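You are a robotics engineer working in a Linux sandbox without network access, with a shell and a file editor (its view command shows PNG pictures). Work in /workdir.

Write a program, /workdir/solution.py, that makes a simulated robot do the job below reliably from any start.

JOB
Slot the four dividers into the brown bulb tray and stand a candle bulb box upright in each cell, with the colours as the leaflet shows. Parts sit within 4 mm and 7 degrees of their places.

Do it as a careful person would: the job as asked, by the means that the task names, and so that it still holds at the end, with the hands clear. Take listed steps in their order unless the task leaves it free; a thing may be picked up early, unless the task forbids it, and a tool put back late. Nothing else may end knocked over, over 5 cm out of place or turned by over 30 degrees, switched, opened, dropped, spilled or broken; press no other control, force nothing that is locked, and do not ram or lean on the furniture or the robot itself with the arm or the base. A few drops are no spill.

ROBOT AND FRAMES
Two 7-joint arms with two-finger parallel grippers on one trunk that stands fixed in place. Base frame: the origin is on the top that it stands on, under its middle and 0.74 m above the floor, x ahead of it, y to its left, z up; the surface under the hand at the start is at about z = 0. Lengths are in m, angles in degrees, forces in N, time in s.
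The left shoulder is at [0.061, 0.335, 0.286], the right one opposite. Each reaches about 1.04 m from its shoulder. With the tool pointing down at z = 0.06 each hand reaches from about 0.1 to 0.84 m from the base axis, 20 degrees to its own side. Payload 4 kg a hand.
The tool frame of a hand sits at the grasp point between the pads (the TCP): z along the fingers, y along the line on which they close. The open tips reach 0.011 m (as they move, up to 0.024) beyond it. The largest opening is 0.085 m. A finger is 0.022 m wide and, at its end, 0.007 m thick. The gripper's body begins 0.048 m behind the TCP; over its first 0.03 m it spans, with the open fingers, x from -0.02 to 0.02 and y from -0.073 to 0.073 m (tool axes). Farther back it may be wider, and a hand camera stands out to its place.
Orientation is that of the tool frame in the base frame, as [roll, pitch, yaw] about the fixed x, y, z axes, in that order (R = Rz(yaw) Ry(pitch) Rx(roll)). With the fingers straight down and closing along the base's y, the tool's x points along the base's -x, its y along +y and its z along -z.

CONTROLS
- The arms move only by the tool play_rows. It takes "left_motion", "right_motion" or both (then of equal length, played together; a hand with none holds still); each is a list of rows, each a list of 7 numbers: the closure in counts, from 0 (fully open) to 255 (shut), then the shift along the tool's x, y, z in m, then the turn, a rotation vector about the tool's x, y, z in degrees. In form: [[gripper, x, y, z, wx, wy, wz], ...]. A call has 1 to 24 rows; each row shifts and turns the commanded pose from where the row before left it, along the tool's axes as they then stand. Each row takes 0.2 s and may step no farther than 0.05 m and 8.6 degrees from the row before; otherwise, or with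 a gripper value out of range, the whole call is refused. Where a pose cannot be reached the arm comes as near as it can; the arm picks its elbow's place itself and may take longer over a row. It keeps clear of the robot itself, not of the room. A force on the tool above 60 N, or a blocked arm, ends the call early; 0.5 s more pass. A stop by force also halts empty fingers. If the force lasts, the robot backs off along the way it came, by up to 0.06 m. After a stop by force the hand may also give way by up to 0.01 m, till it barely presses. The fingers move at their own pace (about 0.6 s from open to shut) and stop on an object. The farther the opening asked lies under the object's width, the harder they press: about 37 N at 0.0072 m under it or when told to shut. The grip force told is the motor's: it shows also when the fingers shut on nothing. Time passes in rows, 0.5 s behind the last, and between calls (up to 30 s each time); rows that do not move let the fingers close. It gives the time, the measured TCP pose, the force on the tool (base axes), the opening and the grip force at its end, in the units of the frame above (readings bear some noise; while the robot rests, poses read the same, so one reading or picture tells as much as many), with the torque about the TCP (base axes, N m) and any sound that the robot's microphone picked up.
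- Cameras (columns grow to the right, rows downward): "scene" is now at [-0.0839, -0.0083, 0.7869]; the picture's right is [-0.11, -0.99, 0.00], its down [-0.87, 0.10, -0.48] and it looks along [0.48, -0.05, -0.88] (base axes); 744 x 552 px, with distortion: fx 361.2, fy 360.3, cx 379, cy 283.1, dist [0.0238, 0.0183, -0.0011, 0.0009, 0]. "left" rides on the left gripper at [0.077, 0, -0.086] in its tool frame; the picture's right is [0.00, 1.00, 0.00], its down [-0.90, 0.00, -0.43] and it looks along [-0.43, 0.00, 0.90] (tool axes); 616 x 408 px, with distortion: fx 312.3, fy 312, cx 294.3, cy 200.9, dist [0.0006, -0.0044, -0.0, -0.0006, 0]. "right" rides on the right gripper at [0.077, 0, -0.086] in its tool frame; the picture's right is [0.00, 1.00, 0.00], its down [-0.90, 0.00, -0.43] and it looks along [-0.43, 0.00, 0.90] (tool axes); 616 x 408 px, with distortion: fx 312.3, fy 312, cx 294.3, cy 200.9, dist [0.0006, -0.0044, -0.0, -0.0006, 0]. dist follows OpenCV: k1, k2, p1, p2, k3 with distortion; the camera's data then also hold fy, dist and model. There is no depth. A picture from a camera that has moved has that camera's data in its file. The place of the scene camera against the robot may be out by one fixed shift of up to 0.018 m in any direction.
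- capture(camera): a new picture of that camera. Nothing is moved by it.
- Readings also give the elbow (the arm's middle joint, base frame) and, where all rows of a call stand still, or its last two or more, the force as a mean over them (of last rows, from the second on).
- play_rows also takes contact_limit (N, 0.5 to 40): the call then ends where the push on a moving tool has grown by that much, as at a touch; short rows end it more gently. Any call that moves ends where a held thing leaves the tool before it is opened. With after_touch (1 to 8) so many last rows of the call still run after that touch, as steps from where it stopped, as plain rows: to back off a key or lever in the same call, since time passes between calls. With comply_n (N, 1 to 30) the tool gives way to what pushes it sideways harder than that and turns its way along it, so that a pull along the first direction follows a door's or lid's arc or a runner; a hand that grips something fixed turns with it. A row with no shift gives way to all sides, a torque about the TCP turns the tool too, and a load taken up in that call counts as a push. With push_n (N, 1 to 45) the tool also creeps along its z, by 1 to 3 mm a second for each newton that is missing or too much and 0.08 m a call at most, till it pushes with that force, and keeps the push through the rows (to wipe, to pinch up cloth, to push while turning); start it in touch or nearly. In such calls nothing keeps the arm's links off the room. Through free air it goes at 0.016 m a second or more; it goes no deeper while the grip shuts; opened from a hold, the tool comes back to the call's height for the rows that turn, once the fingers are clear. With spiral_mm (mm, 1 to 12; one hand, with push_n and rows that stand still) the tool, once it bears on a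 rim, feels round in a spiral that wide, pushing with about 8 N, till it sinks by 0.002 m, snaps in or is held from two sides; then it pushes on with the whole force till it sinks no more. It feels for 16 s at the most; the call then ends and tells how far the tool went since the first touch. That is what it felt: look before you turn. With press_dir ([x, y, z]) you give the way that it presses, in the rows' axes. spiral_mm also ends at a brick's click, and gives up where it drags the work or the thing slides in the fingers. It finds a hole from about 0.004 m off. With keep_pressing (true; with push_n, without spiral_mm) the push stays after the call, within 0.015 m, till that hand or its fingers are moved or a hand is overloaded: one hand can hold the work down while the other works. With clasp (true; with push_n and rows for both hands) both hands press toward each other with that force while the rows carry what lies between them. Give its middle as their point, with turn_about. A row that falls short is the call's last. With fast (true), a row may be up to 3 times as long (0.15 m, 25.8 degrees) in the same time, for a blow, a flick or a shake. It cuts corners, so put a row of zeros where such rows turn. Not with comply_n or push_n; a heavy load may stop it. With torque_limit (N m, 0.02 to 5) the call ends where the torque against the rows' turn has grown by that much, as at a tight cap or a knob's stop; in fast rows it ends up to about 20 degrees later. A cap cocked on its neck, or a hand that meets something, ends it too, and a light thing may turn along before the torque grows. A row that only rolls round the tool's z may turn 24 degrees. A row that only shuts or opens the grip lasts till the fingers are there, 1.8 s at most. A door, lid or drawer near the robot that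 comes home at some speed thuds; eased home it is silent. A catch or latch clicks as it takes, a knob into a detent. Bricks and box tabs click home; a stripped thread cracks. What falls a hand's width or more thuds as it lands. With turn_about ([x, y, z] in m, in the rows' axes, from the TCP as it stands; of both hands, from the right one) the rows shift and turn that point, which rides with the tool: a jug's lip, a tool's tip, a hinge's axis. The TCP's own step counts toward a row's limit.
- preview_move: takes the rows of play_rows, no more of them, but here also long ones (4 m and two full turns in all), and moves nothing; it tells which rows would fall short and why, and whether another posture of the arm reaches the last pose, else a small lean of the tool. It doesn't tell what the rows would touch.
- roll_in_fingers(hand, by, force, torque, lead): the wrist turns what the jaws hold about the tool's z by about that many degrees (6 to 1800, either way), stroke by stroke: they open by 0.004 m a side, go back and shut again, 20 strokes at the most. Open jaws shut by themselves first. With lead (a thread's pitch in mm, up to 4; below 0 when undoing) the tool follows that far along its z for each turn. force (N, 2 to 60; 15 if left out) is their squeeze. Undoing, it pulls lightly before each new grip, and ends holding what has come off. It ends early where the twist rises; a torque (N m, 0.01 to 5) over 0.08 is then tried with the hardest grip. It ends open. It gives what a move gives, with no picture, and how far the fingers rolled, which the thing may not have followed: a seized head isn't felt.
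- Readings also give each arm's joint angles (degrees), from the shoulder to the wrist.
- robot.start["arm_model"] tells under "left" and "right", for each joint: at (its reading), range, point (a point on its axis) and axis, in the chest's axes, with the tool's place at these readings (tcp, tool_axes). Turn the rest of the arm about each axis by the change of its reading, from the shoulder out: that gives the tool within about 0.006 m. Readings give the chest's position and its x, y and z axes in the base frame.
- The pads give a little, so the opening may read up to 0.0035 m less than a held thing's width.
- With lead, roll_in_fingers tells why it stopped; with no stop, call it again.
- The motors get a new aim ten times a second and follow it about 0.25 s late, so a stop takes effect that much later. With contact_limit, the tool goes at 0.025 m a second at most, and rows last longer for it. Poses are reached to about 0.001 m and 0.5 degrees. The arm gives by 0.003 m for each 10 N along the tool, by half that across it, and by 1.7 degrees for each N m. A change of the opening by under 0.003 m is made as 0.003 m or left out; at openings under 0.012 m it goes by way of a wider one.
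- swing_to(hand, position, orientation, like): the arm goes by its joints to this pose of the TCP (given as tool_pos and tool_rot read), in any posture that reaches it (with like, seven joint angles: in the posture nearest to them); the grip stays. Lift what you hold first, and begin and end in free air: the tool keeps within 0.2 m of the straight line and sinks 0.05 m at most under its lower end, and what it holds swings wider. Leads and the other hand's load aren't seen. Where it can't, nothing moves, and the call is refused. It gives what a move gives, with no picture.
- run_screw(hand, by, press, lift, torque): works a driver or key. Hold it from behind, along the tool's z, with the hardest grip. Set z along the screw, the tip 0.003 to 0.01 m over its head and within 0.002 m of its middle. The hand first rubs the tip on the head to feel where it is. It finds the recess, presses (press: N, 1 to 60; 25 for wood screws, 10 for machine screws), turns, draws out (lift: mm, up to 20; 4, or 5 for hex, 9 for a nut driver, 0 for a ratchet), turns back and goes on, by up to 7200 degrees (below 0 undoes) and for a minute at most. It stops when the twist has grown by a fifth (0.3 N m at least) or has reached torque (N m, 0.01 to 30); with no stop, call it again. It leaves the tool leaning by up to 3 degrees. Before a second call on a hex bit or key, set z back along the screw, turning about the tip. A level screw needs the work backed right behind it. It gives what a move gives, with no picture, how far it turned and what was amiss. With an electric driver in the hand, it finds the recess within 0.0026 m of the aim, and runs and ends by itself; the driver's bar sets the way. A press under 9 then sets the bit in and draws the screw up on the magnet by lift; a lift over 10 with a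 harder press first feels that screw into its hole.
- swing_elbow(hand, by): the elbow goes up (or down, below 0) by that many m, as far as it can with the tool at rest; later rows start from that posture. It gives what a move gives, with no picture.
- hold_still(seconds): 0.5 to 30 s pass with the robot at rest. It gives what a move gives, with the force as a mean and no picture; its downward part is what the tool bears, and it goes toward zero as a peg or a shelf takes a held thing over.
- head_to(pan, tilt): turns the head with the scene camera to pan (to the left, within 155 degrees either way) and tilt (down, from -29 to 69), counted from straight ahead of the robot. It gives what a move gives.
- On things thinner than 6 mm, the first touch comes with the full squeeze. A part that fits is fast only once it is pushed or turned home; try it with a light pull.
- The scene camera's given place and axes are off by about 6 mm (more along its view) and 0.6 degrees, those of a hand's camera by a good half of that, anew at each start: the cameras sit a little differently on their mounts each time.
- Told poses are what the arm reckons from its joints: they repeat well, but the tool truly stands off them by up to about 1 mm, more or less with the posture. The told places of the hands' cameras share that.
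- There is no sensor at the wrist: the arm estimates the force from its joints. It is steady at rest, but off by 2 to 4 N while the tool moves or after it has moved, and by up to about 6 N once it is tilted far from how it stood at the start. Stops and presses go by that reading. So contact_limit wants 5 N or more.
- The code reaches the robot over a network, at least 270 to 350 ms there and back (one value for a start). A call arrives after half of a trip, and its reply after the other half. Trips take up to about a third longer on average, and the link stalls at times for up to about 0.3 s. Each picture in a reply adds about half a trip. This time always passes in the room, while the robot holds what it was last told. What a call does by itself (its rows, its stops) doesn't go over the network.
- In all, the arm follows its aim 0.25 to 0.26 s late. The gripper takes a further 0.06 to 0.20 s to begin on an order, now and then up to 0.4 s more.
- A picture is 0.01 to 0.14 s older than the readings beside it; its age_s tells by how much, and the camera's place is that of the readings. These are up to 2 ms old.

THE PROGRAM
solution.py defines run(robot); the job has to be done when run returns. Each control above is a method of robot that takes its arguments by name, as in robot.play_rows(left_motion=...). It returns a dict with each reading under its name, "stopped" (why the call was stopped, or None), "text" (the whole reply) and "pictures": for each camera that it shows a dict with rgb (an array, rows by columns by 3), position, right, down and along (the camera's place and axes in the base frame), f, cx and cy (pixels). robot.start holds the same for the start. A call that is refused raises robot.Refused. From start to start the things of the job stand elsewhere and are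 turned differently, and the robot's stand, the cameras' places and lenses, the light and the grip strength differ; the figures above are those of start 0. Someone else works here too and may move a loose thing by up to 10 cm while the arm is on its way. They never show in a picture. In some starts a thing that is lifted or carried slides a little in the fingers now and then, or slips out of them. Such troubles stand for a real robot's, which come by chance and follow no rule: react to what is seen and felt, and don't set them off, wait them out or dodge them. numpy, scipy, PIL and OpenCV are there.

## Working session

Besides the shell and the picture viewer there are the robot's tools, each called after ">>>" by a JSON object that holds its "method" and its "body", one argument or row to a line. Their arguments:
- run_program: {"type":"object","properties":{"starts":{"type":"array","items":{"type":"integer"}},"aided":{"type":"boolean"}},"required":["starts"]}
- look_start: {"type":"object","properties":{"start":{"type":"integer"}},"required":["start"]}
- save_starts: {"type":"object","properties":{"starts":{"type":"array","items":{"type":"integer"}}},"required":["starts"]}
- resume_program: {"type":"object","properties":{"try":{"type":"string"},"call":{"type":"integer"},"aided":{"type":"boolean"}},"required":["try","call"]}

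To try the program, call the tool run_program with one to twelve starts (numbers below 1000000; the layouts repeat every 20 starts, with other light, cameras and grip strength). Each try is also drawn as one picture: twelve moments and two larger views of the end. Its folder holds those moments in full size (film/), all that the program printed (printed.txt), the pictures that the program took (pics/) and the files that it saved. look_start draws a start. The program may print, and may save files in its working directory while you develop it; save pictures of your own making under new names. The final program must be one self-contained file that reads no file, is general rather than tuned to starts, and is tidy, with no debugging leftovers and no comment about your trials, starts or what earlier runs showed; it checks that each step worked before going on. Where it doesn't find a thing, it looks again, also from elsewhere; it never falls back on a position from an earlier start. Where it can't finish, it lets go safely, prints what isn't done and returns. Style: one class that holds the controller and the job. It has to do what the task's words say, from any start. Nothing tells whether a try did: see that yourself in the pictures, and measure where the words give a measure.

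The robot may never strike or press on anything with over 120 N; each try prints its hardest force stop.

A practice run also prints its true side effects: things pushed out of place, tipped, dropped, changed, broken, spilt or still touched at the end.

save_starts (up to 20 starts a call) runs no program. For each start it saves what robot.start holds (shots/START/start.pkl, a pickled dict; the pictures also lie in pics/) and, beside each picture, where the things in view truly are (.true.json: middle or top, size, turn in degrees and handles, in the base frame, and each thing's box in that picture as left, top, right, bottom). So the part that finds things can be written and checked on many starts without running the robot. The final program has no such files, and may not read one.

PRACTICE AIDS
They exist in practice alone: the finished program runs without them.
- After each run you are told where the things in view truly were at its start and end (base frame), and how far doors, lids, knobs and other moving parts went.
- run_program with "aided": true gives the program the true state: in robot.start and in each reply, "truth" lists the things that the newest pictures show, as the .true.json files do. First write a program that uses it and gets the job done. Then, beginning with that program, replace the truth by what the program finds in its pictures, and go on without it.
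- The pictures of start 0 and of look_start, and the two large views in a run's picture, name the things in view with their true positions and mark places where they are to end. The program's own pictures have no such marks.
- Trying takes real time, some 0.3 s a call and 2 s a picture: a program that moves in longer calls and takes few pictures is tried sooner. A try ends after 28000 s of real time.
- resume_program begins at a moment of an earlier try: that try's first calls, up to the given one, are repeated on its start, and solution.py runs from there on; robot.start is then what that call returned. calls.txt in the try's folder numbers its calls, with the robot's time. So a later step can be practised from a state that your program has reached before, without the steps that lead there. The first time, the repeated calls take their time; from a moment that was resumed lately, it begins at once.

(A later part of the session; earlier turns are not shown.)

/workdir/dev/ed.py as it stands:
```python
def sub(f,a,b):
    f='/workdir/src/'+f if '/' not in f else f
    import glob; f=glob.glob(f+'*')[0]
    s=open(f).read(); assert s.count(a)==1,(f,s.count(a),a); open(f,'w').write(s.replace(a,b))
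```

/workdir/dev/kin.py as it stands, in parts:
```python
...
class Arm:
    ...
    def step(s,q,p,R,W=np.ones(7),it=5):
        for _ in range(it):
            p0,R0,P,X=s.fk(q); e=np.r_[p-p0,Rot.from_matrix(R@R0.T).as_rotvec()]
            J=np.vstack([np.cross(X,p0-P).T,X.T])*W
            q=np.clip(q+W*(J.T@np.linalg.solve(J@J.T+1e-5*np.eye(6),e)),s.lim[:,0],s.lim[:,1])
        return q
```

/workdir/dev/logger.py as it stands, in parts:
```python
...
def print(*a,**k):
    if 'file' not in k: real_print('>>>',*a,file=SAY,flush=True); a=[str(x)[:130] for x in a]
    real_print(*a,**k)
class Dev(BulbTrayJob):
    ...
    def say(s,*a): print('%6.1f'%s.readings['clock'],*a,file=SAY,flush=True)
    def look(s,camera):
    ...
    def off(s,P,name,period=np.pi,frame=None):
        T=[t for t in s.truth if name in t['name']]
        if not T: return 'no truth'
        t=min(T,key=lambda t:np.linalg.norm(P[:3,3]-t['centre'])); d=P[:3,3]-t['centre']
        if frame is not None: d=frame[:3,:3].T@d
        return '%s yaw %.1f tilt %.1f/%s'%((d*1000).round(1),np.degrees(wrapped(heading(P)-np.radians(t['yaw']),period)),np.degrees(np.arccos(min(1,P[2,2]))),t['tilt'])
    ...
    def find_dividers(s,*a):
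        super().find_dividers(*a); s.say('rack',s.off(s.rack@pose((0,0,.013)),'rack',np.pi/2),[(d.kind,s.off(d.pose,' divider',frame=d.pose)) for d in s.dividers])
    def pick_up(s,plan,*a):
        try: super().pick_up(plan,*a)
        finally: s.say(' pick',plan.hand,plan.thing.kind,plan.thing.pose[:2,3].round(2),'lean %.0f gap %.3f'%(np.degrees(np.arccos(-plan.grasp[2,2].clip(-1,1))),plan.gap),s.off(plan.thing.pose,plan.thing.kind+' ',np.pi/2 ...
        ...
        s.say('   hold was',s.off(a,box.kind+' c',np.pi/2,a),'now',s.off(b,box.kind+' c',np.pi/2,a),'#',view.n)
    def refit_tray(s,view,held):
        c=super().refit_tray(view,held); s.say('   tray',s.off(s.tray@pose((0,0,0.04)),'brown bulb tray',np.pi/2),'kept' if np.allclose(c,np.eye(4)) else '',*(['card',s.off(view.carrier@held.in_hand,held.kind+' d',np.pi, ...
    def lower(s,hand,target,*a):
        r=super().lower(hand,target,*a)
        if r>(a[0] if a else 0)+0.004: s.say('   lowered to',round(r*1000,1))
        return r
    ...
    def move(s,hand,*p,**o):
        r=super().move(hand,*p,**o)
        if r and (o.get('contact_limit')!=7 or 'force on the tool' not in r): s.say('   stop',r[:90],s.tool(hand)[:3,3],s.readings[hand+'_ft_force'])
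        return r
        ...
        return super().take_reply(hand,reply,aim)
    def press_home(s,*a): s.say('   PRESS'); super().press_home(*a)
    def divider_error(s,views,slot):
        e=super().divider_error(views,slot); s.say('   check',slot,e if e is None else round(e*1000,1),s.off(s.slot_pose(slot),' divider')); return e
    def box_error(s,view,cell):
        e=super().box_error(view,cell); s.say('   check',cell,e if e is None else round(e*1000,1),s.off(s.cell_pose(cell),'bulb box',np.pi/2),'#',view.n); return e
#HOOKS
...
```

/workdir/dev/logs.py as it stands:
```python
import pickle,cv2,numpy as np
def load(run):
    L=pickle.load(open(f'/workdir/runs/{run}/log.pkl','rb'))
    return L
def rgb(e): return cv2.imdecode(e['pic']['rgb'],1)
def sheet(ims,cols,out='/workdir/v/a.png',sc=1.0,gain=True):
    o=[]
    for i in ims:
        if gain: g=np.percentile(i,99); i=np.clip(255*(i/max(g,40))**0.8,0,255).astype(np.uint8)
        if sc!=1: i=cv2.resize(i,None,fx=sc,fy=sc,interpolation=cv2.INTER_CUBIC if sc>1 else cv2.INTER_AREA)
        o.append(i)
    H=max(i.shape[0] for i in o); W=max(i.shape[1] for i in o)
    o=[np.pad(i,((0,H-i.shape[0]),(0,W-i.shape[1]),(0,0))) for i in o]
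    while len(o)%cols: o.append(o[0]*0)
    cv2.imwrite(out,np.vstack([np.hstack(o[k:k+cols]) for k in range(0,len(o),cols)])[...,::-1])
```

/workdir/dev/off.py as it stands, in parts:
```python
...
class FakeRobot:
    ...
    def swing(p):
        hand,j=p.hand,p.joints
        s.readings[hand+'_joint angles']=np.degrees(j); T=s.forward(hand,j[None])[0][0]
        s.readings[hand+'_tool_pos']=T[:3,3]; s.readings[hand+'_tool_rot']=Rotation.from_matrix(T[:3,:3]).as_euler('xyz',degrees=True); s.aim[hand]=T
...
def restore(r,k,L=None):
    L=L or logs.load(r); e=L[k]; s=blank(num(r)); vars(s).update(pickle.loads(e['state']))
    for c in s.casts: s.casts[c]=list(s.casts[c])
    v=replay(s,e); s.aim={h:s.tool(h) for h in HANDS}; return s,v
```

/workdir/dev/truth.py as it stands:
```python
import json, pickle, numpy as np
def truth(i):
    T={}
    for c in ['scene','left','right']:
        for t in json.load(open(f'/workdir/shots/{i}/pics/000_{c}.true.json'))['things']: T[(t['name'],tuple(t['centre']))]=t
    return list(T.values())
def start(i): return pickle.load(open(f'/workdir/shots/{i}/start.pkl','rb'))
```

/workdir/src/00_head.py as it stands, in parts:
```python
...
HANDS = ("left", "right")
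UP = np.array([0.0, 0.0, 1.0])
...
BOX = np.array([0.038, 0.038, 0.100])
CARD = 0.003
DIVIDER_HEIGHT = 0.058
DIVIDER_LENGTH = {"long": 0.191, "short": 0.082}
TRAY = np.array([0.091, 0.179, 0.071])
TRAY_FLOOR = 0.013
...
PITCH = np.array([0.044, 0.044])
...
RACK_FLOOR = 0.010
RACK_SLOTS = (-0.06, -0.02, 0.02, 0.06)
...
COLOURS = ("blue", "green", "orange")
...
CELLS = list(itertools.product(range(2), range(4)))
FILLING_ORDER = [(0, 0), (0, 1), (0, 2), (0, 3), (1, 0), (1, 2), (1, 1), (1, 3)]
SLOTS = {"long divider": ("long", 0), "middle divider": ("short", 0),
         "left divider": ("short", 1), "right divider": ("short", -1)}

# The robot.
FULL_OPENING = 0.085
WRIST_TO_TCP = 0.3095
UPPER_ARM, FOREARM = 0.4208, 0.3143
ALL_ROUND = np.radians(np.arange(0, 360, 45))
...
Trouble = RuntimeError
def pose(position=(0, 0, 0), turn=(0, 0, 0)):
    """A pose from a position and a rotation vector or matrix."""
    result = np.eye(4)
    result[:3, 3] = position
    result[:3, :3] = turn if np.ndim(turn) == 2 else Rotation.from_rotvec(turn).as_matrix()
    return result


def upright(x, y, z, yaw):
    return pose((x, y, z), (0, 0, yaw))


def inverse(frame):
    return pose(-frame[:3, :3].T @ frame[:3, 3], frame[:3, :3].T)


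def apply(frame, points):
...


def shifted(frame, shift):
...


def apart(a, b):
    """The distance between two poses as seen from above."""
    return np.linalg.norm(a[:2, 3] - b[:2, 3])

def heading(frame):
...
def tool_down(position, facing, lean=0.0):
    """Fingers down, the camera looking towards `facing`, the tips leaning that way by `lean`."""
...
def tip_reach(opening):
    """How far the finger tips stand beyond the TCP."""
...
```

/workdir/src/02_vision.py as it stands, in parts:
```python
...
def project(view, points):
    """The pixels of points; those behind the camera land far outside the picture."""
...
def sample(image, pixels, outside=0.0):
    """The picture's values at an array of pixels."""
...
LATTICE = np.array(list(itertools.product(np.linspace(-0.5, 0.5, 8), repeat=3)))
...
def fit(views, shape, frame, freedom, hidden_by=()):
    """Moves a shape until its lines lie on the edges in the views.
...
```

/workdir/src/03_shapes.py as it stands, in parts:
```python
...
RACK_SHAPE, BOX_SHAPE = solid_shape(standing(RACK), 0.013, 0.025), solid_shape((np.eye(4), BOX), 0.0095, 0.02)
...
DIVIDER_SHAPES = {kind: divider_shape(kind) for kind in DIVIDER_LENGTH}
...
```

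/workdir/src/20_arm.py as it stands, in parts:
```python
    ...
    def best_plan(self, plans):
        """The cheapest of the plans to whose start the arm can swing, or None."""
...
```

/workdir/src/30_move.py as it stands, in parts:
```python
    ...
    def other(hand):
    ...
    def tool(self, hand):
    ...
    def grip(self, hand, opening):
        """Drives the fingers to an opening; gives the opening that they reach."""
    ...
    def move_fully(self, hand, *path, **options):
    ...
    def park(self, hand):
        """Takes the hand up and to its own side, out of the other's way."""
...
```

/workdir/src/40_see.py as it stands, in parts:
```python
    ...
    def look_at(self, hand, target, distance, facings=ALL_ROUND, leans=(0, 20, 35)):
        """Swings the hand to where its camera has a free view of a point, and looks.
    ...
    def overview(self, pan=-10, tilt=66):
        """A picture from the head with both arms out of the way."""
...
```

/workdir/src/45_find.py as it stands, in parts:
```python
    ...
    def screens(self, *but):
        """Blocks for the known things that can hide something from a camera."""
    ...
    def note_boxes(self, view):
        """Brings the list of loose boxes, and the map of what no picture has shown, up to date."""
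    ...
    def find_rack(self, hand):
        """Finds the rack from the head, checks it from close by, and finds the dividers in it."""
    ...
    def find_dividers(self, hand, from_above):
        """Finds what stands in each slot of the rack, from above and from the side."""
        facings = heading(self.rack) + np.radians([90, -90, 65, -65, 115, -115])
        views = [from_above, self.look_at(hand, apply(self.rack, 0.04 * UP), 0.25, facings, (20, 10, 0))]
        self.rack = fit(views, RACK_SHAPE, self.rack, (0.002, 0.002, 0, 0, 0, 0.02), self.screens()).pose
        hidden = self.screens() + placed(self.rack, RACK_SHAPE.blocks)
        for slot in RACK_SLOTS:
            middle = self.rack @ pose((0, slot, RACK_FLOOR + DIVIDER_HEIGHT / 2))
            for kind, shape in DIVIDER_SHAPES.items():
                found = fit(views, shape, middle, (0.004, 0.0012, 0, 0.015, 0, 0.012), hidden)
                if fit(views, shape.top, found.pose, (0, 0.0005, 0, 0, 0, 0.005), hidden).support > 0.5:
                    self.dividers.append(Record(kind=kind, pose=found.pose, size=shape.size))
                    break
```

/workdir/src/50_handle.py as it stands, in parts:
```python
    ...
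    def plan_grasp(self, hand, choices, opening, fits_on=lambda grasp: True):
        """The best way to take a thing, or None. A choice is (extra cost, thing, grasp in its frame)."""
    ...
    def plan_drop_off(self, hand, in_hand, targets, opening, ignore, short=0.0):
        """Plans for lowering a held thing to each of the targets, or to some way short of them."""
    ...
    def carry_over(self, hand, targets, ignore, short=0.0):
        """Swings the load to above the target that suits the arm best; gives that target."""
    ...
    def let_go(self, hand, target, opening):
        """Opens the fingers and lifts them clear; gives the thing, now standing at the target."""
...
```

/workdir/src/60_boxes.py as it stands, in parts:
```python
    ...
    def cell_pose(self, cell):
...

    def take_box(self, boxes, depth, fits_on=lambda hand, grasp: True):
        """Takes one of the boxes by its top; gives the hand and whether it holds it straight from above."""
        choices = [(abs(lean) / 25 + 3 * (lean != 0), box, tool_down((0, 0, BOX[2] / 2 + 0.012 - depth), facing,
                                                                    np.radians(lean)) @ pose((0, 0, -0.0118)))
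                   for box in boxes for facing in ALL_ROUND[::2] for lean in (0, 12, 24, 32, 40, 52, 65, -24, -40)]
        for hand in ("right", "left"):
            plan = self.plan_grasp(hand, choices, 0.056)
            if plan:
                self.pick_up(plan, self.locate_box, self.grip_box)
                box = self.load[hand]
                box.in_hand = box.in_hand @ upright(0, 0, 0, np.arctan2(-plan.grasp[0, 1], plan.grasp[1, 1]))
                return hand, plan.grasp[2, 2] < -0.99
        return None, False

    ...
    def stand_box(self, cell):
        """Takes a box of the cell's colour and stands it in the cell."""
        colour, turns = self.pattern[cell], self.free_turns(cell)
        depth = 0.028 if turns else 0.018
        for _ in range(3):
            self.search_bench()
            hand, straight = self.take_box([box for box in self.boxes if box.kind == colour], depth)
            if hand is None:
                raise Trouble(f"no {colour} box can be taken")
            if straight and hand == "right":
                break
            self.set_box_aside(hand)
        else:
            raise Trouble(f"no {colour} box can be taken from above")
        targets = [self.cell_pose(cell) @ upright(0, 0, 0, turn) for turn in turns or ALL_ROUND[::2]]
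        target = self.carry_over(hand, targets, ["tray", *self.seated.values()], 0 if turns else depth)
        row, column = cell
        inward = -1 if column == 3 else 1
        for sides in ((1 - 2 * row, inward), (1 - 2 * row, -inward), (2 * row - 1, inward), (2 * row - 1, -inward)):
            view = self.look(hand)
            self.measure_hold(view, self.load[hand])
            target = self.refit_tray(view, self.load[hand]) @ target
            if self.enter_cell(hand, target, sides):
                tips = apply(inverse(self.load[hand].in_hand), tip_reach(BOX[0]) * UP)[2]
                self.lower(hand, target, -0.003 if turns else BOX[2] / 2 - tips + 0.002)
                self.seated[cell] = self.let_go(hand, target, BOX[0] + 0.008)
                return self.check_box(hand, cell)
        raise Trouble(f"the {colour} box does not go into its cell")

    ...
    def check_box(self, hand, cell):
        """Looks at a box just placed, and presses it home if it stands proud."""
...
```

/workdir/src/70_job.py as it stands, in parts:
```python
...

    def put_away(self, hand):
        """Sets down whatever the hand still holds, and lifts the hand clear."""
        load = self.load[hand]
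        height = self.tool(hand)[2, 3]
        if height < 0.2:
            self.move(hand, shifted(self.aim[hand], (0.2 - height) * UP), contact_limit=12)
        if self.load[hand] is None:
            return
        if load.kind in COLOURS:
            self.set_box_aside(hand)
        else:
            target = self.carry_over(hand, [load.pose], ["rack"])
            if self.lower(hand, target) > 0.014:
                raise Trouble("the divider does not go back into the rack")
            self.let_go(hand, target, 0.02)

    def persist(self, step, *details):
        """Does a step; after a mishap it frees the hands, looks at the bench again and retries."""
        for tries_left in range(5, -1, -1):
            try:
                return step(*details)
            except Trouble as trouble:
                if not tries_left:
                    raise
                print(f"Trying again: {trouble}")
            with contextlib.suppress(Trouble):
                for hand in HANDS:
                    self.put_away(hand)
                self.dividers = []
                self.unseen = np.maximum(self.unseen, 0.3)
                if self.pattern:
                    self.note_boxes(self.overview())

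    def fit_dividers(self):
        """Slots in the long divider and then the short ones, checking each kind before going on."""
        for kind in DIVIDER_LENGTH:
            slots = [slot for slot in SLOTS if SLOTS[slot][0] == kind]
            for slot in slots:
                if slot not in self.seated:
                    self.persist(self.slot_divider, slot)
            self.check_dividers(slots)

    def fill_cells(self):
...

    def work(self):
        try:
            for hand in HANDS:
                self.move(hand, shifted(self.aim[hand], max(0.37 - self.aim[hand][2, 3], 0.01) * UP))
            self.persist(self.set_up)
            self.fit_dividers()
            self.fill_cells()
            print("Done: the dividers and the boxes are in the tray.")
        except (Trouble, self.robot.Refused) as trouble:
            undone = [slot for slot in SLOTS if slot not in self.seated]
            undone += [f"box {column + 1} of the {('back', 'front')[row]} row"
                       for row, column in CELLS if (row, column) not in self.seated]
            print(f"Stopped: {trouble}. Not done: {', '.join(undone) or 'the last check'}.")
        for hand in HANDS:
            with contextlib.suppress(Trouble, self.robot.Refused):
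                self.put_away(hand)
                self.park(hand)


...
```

```bash
cd /workdir && cat dev/ed.py dev/build.sh && cp -r src src_v1 && cat > /tmp/e.py <<'E'
exec(open('/workdir/dev/ed.py').read())
sub('45','''            middle = self.rack @ pose((0, slot, RACK_FLOOR + DIVIDER_HEIGHT / 2))
            for kind, shape in DIVIDER_SHAPES.items():
                found = fit(views, shape, middle, (0.004, 0.0012, 0, 0.015, 0, 0.012), hidden)
                if fit(views, shape.top, found.pose, (0, 0.0005, 0, 0, 0, 0.005), hidden).support > 0.5:
                    self.dividers.append(Record(kind=kind, pose=found.pose, size=shape.size))
                    break
''','''            best = (1.0, None)
            for kind, shape in DIVIDER_SHAPES.items():
                found = max((fit(views, shape, self.rack_pose(slot, along), (0.004, 0.0012, 0, 0.015, 0, 0.012), hidden)
                             for along in np.linspace(-0.032, 0.032, 5)), key=lambda found: found.support)
                top = fit(views, shape.top, found.pose, (0, 0.0005, 0, 0, 0, 0.005), hidden)
                if (top.support - 0.45) * top.count > best[0]:
                    best = ((top.support - 0.45) * top.count, Record(kind=kind, pose=found.pose, size=shape.size))
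            self.dividers += filter(None, best[1:])

    def rack_pose(self, slot, along=0.0):
        return self.rack @ pose((along, slot, RACK_FLOOR + DIVIDER_HEIGHT / 2))
''')
E
python3 /tmp/e.py; cat > dev/d2.py <<'E'
exec(open('/workdir/dev/off.py').read())
import os,time
for d in sorted(glob.glob('/workdir/runs/01*')):
    r=os.path.basename(d); L=logs.load(r)
    for k,e in enumerate(L):
        if not e['tag'].startswith('find_dividers'): continue
        s,v=restore(r,k,L); s2,v0=restore(r,k-1,L); s.look_at=lambda *a:v; t=time.time(); s.find_dividers('left',v0); t=time.time()-t
        T=[t for t in e['truth'] if 'divider' in t['name'] and 'rack' not in t['name'] and np.linalg.norm(t['centre']-s.rack[:3,3])<0.1]
        o=[]
        for dv in s.dividers:
            u=min(T,key=lambda u:np.linalg.norm(u['centre']-dv.pose[:3,3])); o.append(dv.kind[0]+u['name'][0]+' %.1f'%(1000*np.linalg.norm(u['centre']-dv.pose[:3,3])))
        print(r,k,len(T),o,'%.1fs'%t)
E
python3 dev/d2.py
```

```text
def sub(f,a,b):
    f='/workdir/src/'+f if '/' not in f else f
    import glob; f=glob.glob(f+'*')[0]
    s=open(f).read(); assert s.count(a)==1,(f,s.count(a),a); open(f,'w').write(s.replace(a,b))
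#!/bin/bash
# usage: build.sh [dev [hookfile]]
cd /workdir
cat src/*.py > solution.py
if [ "$1" = dev ]; then
  if [ -n "$2" ]; then sed "/^#HOOKS/r $2" dev/logger.py >> solution.py; else cat dev/logger.py >> solution.py; fi
fi
python3 -m pyflakes solution.py 2>/dev/null | grep -v "redefinition of unused 'run'"; python3 -c "import ast;ast.parse(open('solution.py').read())"; wc -l solution.py
010_start0 20 4 ['ll 0.4', 'ss 0.4', 'ss 0.8', 'ss 0.4'] 2.2s
010_start1 15 4 ['ll 0.9', 'ss 0.7', 'ss 1.0', 'ss 0.6'] 2.2s
011_start12 17 4 ['ll 0.8', 'ss 0.7', 'ss 0.4', 'ss 0.4'] 2.2s
011_start13 17 4 ['ss 0.9', 'ss 0.5', 'ss 1.2', 'll 0.4'] 2.4s
011_start16 17 4 ['ss 1.1', 'ss 1.1', 'ss 0.4', 'll 0.6'] 2.3s
011_start18 17 4 ['ll 0.5', 'ss 1.1', 'ss 0.8', 'ss 1.2'] 2.1s
011_start19 17 4 ['ss 1.2', 'ss 0.8', 'ss 0.6', 'll 0.2'] 2.3s
011_start2 17 4 ['ss 0.3', 'ss 0.8', 'ss 1.4', 'll 0.2'] 2.2s
011_start2 31 1 ['ss 0.4'] 2.0s
011_start2 35 1 ['ss 0.5'] 1.6s
011_start8 17 4 ['ll 0.4', 'ss 0.3', 'ss 0.5', 'ss 0.6'] 1.6s
011_start9 17 4 ['ss 0.6', 'ss 0.4', 'ss 0.6', 'll 1.1'] 1.6s
011_start9 25 3 ['ss 0.4', 'ss 0.6', 'ss 1.0'] 1.6s
011_start9 31 2 ['ss 0.6', 'ss 0.6'] 1.6s
011_start9 35 2 ['ss 0.6', 'ss 1.1'] 1.9s
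011_start9 42 2 ['ss 1.1', 'ss 0.6'] 2.0s
011_start9 49 2 ['ss 0.8', 'ss 1.2'] 2.0s
011_start9 56 2 ['ss 0.6'] 2.0s
```

```bash
cd /workdir && cat > src/55_dividers.py <<'E'

    # ------------------------------------------------------------------ the dividers

    def slot_pose(self, slot):
        kind, place = SLOTS[slot]
        return self.tray @ upright(0, place * PITCH[1], TRAY_FLOOR + DIVIDER_HEIGHT / 2, np.pi / 2 * (kind == "long"))

    def locate_divider(self, divider, views):
        shape = DIVIDER_SHAPES[divider.kind]
        rack = fit(views[-1:], RACK_SHAPE, self.rack, (0.002, 0.002, 0, 0, 0, 0.02), self.screens())
        found = fit(views[-1:], shape.top, divider.pose, (0, 0.0015, 0, 0, 0, 0.015))
        if found.support < 0.4 or rack.support < 0.3 or apart(rack.pose, self.rack) > 0.004:
            raise Trouble(f"the {divider.kind} divider is no longer where it was")
        divider.pose = upright(*found.pose[:3, 3], heading(found.pose))

    def grip_divider(self, hand):
        if not CARD / 2 < self.grip(hand, 0) < 2 * CARD:
            raise Trouble("the fingers did not close on a divider")

    @staticmethod
    def divider_grasp(facing, lean):
        """A grasp on the faces over the divider's middle, where it hangs straight even if it slides."""
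        height = DIVIDER_HEIGHT / 2 - CARD_GRIP + 0.008 * np.cos(lean) + 0.011 * abs(np.sin(lean))
        return tool_down(height * UP, facing, lean) @ pose((0.008 - tip_reach(CARD)) * UP)

    def insert_divider(self, hand, target, short):
        """Lowers the held divider to some way short of a target; where it is held up, it tries beside."""
        for along, across in ((0, 0), (0, 1.2), (0, -1.2), (2.5, 0), (-2.5, 0), (5, 0), (-5, 0)):
            tried = target @ pose((along / 1000, across / 1000, 0))
            self.move_fully(hand, shifted(tried @ inverse(self.load[hand].in_hand), 0.075 * UP))
            if self.lower(hand, tried, short) < max(short + 0.003, 0.014):
                return self.let_go(hand, target, 0.014)
            self.move_fully(hand, shifted(self.aim[hand], 0.02 * UP))
        raise Trouble(f"the {self.load[hand].kind} divider does not go in")

    def slot_divider(self, slot):
        """Takes a divider from the rack and slots it into the tray."""
        kind = SLOTS[slot][0]
        if not any(divider.kind == kind for divider in self.dividers):
            self.find_rack("left")
        choices = [(abs(lean) / 10, divider, self.divider_grasp(facing, np.radians(lean)))
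                   for divider in self.dividers if divider.kind == kind
                   for facing in (0, np.pi) for lean in (0, 15, -15, 25, -25, 35, -35)]
        targets = [self.slot_pose(slot) @ upright(0, 0, 0, turn) for turn in (0, np.pi)]
        ignore = ["tray", *self.seated.values()]
        # The fingers stop just above the long divider; a short one drops the rest of the way.
        short = CARD_GRIP + 0.0015 if kind == "short" else -0.003
        for hand in HANDS:
            plan = self.plan_grasp(hand, choices, 0.02, lambda grasp: self.plan_drop_off(
                hand, inverse(grasp), targets, 0.014, ignore, short))
            if plan:
                break
        else:
            raise Trouble(f"no {kind} divider can be taken")
        self.pick_up(plan, self.locate_divider, self.grip_divider)
        target = self.carry_over(hand, targets, ignore, short)
        target = self.refit_tray(self.look(hand), self.load[hand]) @ target
        self.seated[slot] = self.insert_divider(hand, target, short)

    def return_divider(self, hand):
        """Puts the held divider into a free slot of the rack."""
        free = [self.rack_pose(slot) @ upright(0, 0, 0, turn) for slot in RACK_SLOTS for turn in (0, np.pi)
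                if all(apart(self.rack_pose(slot), other.pose) > 0.035 for other in self.dividers)]
        self.dividers.append(self.insert_divider(hand, self.carry_over(hand, free, ["rack"]), -0.003))

    def divider_error(self, views, slot):
        """How far a divider's top is above its place at the worst, or None if it is not there."""
        divider, place = self.seated[slot], self.slot_pose(slot)
        top = DIVIDER_SHAPES[divider.kind].top
        found = max((fit(views, top, shifted(place, rise * UP), (0, 0.001, 0.003, 0, 0.03, 0.03))
                     for rise in (0, 0.008, 0.016, 0.024)), key=lambda found: found.support)
        if found.support < 0.4 or apart(found.pose, place) > 0.004:
            return None
        return found.pose[2, 3] + abs(found.pose[2, 0]) * divider.size[0] / 2 - place[2, 3]
E
cat > /tmp/e.py <<'E'
exec(open('/workdir/dev/ed.py').read())
import re
sub('00','''# The robot.
FULL_OPENING = 0.085
''','''# The robot.
FULL_OPENING = 0.085
CARD_GRIP = 0.021
''')
s=open('/workdir/src/50_handle.py').read()
a=s.index('    def press_home'); b=s.index('    def refit_tray')
s=s[:a]+s[b:]
s=s.rstrip('\n')+'''

    # ------------------------------------------------------------------ checking what is in the tray

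    def tray_views(self, hands):
        """Two slanting views of the tray's top from opposite sides, by whichever hand gets there."""
        middle, views = apply(self.tray, TRAY[2] * UP), []
        for side in (-45, 135):
            for spread, hand in itertools.product((15, 60), hands):
                with contextlib.suppress(Trouble):
                    facings = np.radians(side + spread * np.linspace(-1, 1, 5))
                    views.append(self.look_at(hand, middle, 0.2, facings, (15, 5)))
                    break
        if not views:
            raise Trouble("neither hand gets a view of the tray")
        return views

    def press_home(self, hands, place):
        """Pushes gently with the shut fingers on the top of a part that stands too high."""
        part = self.seated[place]
        top = apply(part.pose, part.size[2] / 2 * UP) + (0.02 * part.pose[:3, 0] if part.kind == "long" else 0)
        goals = [tool_down(top, facing, lean) @ pose((0.002 - tip_reach(0)) * UP)
                 for facing in heading(self.tray) + ALL_ROUND[::2] for lean in (0, 0.2)]
        for hand in hands:
            self.park(self.other(hand))
            self.grip(hand, 0)
            plan = self.best_plan(self.plan(hand, [shifted(goal, 0.07 * UP), goal], 0,
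                                            ignore=["tray", *self.seated.values()]) for goal in goals)
            if plan:
                self.swing(plan)
                self.move(hand, plan.path[1], step=0.01, contact_limit=12)
                self.move_fully(hand, plan.path[0])
                return
        raise Trouble(f"neither hand can press the {part.kind} part home")

    def check_seated(self, hands, places, views=None):
        """Looks at parts in the tray, and presses home those that stand proud."""
        for presses_left in range(2, -1, -1):
            views = views or self.tray_views(hands)
            errors = {place: (self.divider_error if place in SLOTS else self.box_error)(views, place)
                      for place in places}
            amiss = [place for place in places if errors[place] is None or errors[place] > 0.003]
            if not amiss:
                return
            for place in amiss:
                if errors[place] is not None and presses_left:
                    self.press_home(hands, place)
            views = None
        lost = [self.seated.pop(place) for place in amiss if errors[place] is None]
        raise Trouble(f"a part in the tray {'is missing' if lost else 'stands proud'} ({amiss[0]})")
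'''
open('/workdir/src/50_handle.py','w').write(s)
s=open('/workdir/src/60_boxes.py').read()
a=s.index('    def box_error')
s=s[:a]+'''    def box_error(self, views, cell):
        """How far a box stands above the floor of its cell, or None if it is not there."""
        box, place = self.seated[cell], self.cell_pose(cell)
        found = max((fit(views, BOX_SHAPE, shifted(place, rise * UP), (0.0015, 0.0015, 0.005, 0, 0, 0.02),
                         self.screens(box)) for rise in (0, 0.012, 0.024)), key=lambda found: found.support)
        top = apply(found.pose, LATTICE[7::8] * (BOX - [0.008, 0.008, 0]))
        coloured = max(sample(view.colours[box.kind], project(view, top)[None]).mean() for view in views)
        if found.support < 0.3 or coloured < 0.4 or apart(found.pose, place) > 0.005:
            return None
        return found.pose[2, 3] - place[2, 3]
'''
open('/workdir/src/60_boxes.py','w').write(s)
sub('60','return self.check_box(hand, cell)','return self.check_seated(HANDS[::-1], [cell], [self.look(hand)])')
sub('60','def take_box(self, boxes, depth, fits_on=lambda hand, grasp: True):','def take_box(self, boxes, depth):')
s=open('/workdir/src/70_job.py').read()
a=s.index('    def put_away'); b=s.index('    def work')
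s=s[:a]+'''    def put_away(self, hand):
        """Lifts the hand clear, and sets down whatever it still holds."""
        height = self.tool(hand)[2, 3]
        if height < 0.2:
            self.move(hand, shifted(self.aim[hand], (0.2 - height) * UP), contact_limit=12)
        if self.load[hand]:
            (self.set_box_aside if self.load[hand].kind in COLOURS else self.return_divider)(hand)

    def persist(self, step):
        """Does a step; after a mishap it frees the hands, looks at the bench again and goes on."""
        setbacks = Counter()
        while True:
            try:
                return step()
            except (Trouble, self.robot.Refused) as trouble:
                setbacks[len(self.seated)] += 1
                if setbacks[len(self.seated)] > 5:
                    raise
                print(f"Trying again: {trouble}")
            with contextlib.suppress(Trouble, self.robot.Refused):
                for hand in HANDS:
                    self.put_away(hand)
                self.dividers = []
                self.unseen = np.maximum(self.unseen, 0.3)
                if self.pattern:
                    self.note_boxes(self.overview())

    def fit_dividers(self):
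        """Slots in the long divider and then the short ones, checking each one before going on."""
        for slot in SLOTS:
            if slot not in self.seated:
                self.slot_divider(slot)
                self.check_seated(HANDS, [slot])
        self.check_seated(HANDS, list(SLOTS))

    def fill_cells(self):
        """Fills the back row and then the front row, and checks the full tray."""
        for cell in FILLING_ORDER:
            if cell not in self.seated:
                self.stand_box(cell)
        self.check_seated(HANDS[::-1], CELLS)

'''+s[b:]
s=s.replace('''            self.persist(self.set_up)
            self.fit_dividers()
            self.fill_cells()
''','''            for step in (self.set_up, self.fit_dividers, self.fill_cells):
                self.persist(step)
''')
s=s.replace('''                self.slot_divider(slot)
                self.check_seated(HANDS, [slot])
        self.check_seated(HANDS, list(SLOTS))
''','''                self.slot_divider(slot)
            if slot not in self.checked:
                self.check_seated(HANDS, [slot])
''') if 0 else s
open('/workdir/src/70_job.py','w').write(s)
s=open('/workdir/dev/logger.py').read()
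s=s.replace("def press_home(s,*a): s.say('   PRESS'); super().press_home(*a)","def press_home(s,*a): s.say('   PRESS',a[1]); super().press_home(*a)")
s=s.replace("def box_error(s,view,cell):\n        e=super().box_error(view,cell);","def box_error(s,views,cell):\n        view=views[-1]; e=super().box_error(views,cell);")
s=s.replace("if r>(a[0] if a else 0)+0.004","if r>max(a[0] if a else 0,0)+0.003")
open('/workdir/dev/logger.py','w').write(s)
E
python3 /tmp/e.py; sed -n '/def fit_dividers/,/def fill/p' src/70_job.py
```

```text
    def fit_dividers(self):
        """Slots in the long divider and then the short ones, checking each one before going on."""
        for slot in SLOTS:
            if slot not in self.seated:
                self.slot_divider(slot)
                self.check_seated(HANDS, [slot])
        self.check_seated(HANDS, list(SLOTS))

    def fill_cells(self):
```

```bash
cd /workdir && cat > /tmp/e.py <<'E'
exec(open('/workdir/dev/ed.py').read())
sub('70','''checking each one before going on."""
        for slot in SLOTS:
            if slot not in self.seated:
                self.slot_divider(slot)
                self.check_seated(HANDS, [slot])
        self.check_seated(HANDS, list(SLOTS))
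''','''checking each kind before going on."""
        for kind in DIVIDER_LENGTH:
            slots = [slot for slot in SLOTS if SLOTS[slot][0] == kind]
            for slot in slots:
                if slot not in self.seated:
                    self.slot_divider(slot)
            self.check_seated(HANDS, slots)
''')
sub('50','''            for place in amiss:
                if errors[place] is not None and presses_left:
                    self.press_home(hands, place)
''','''            for place in amiss if presses_left else ():
                self.press_home(hands, place)
''')
E
python3 /tmp/e.py; cat > dev/h_div.py <<'E'
    def fill_cells(s): s.look('scene')
E
dev/build.sh dev dev/h_div.py
```

```text
1611 solution.py
```

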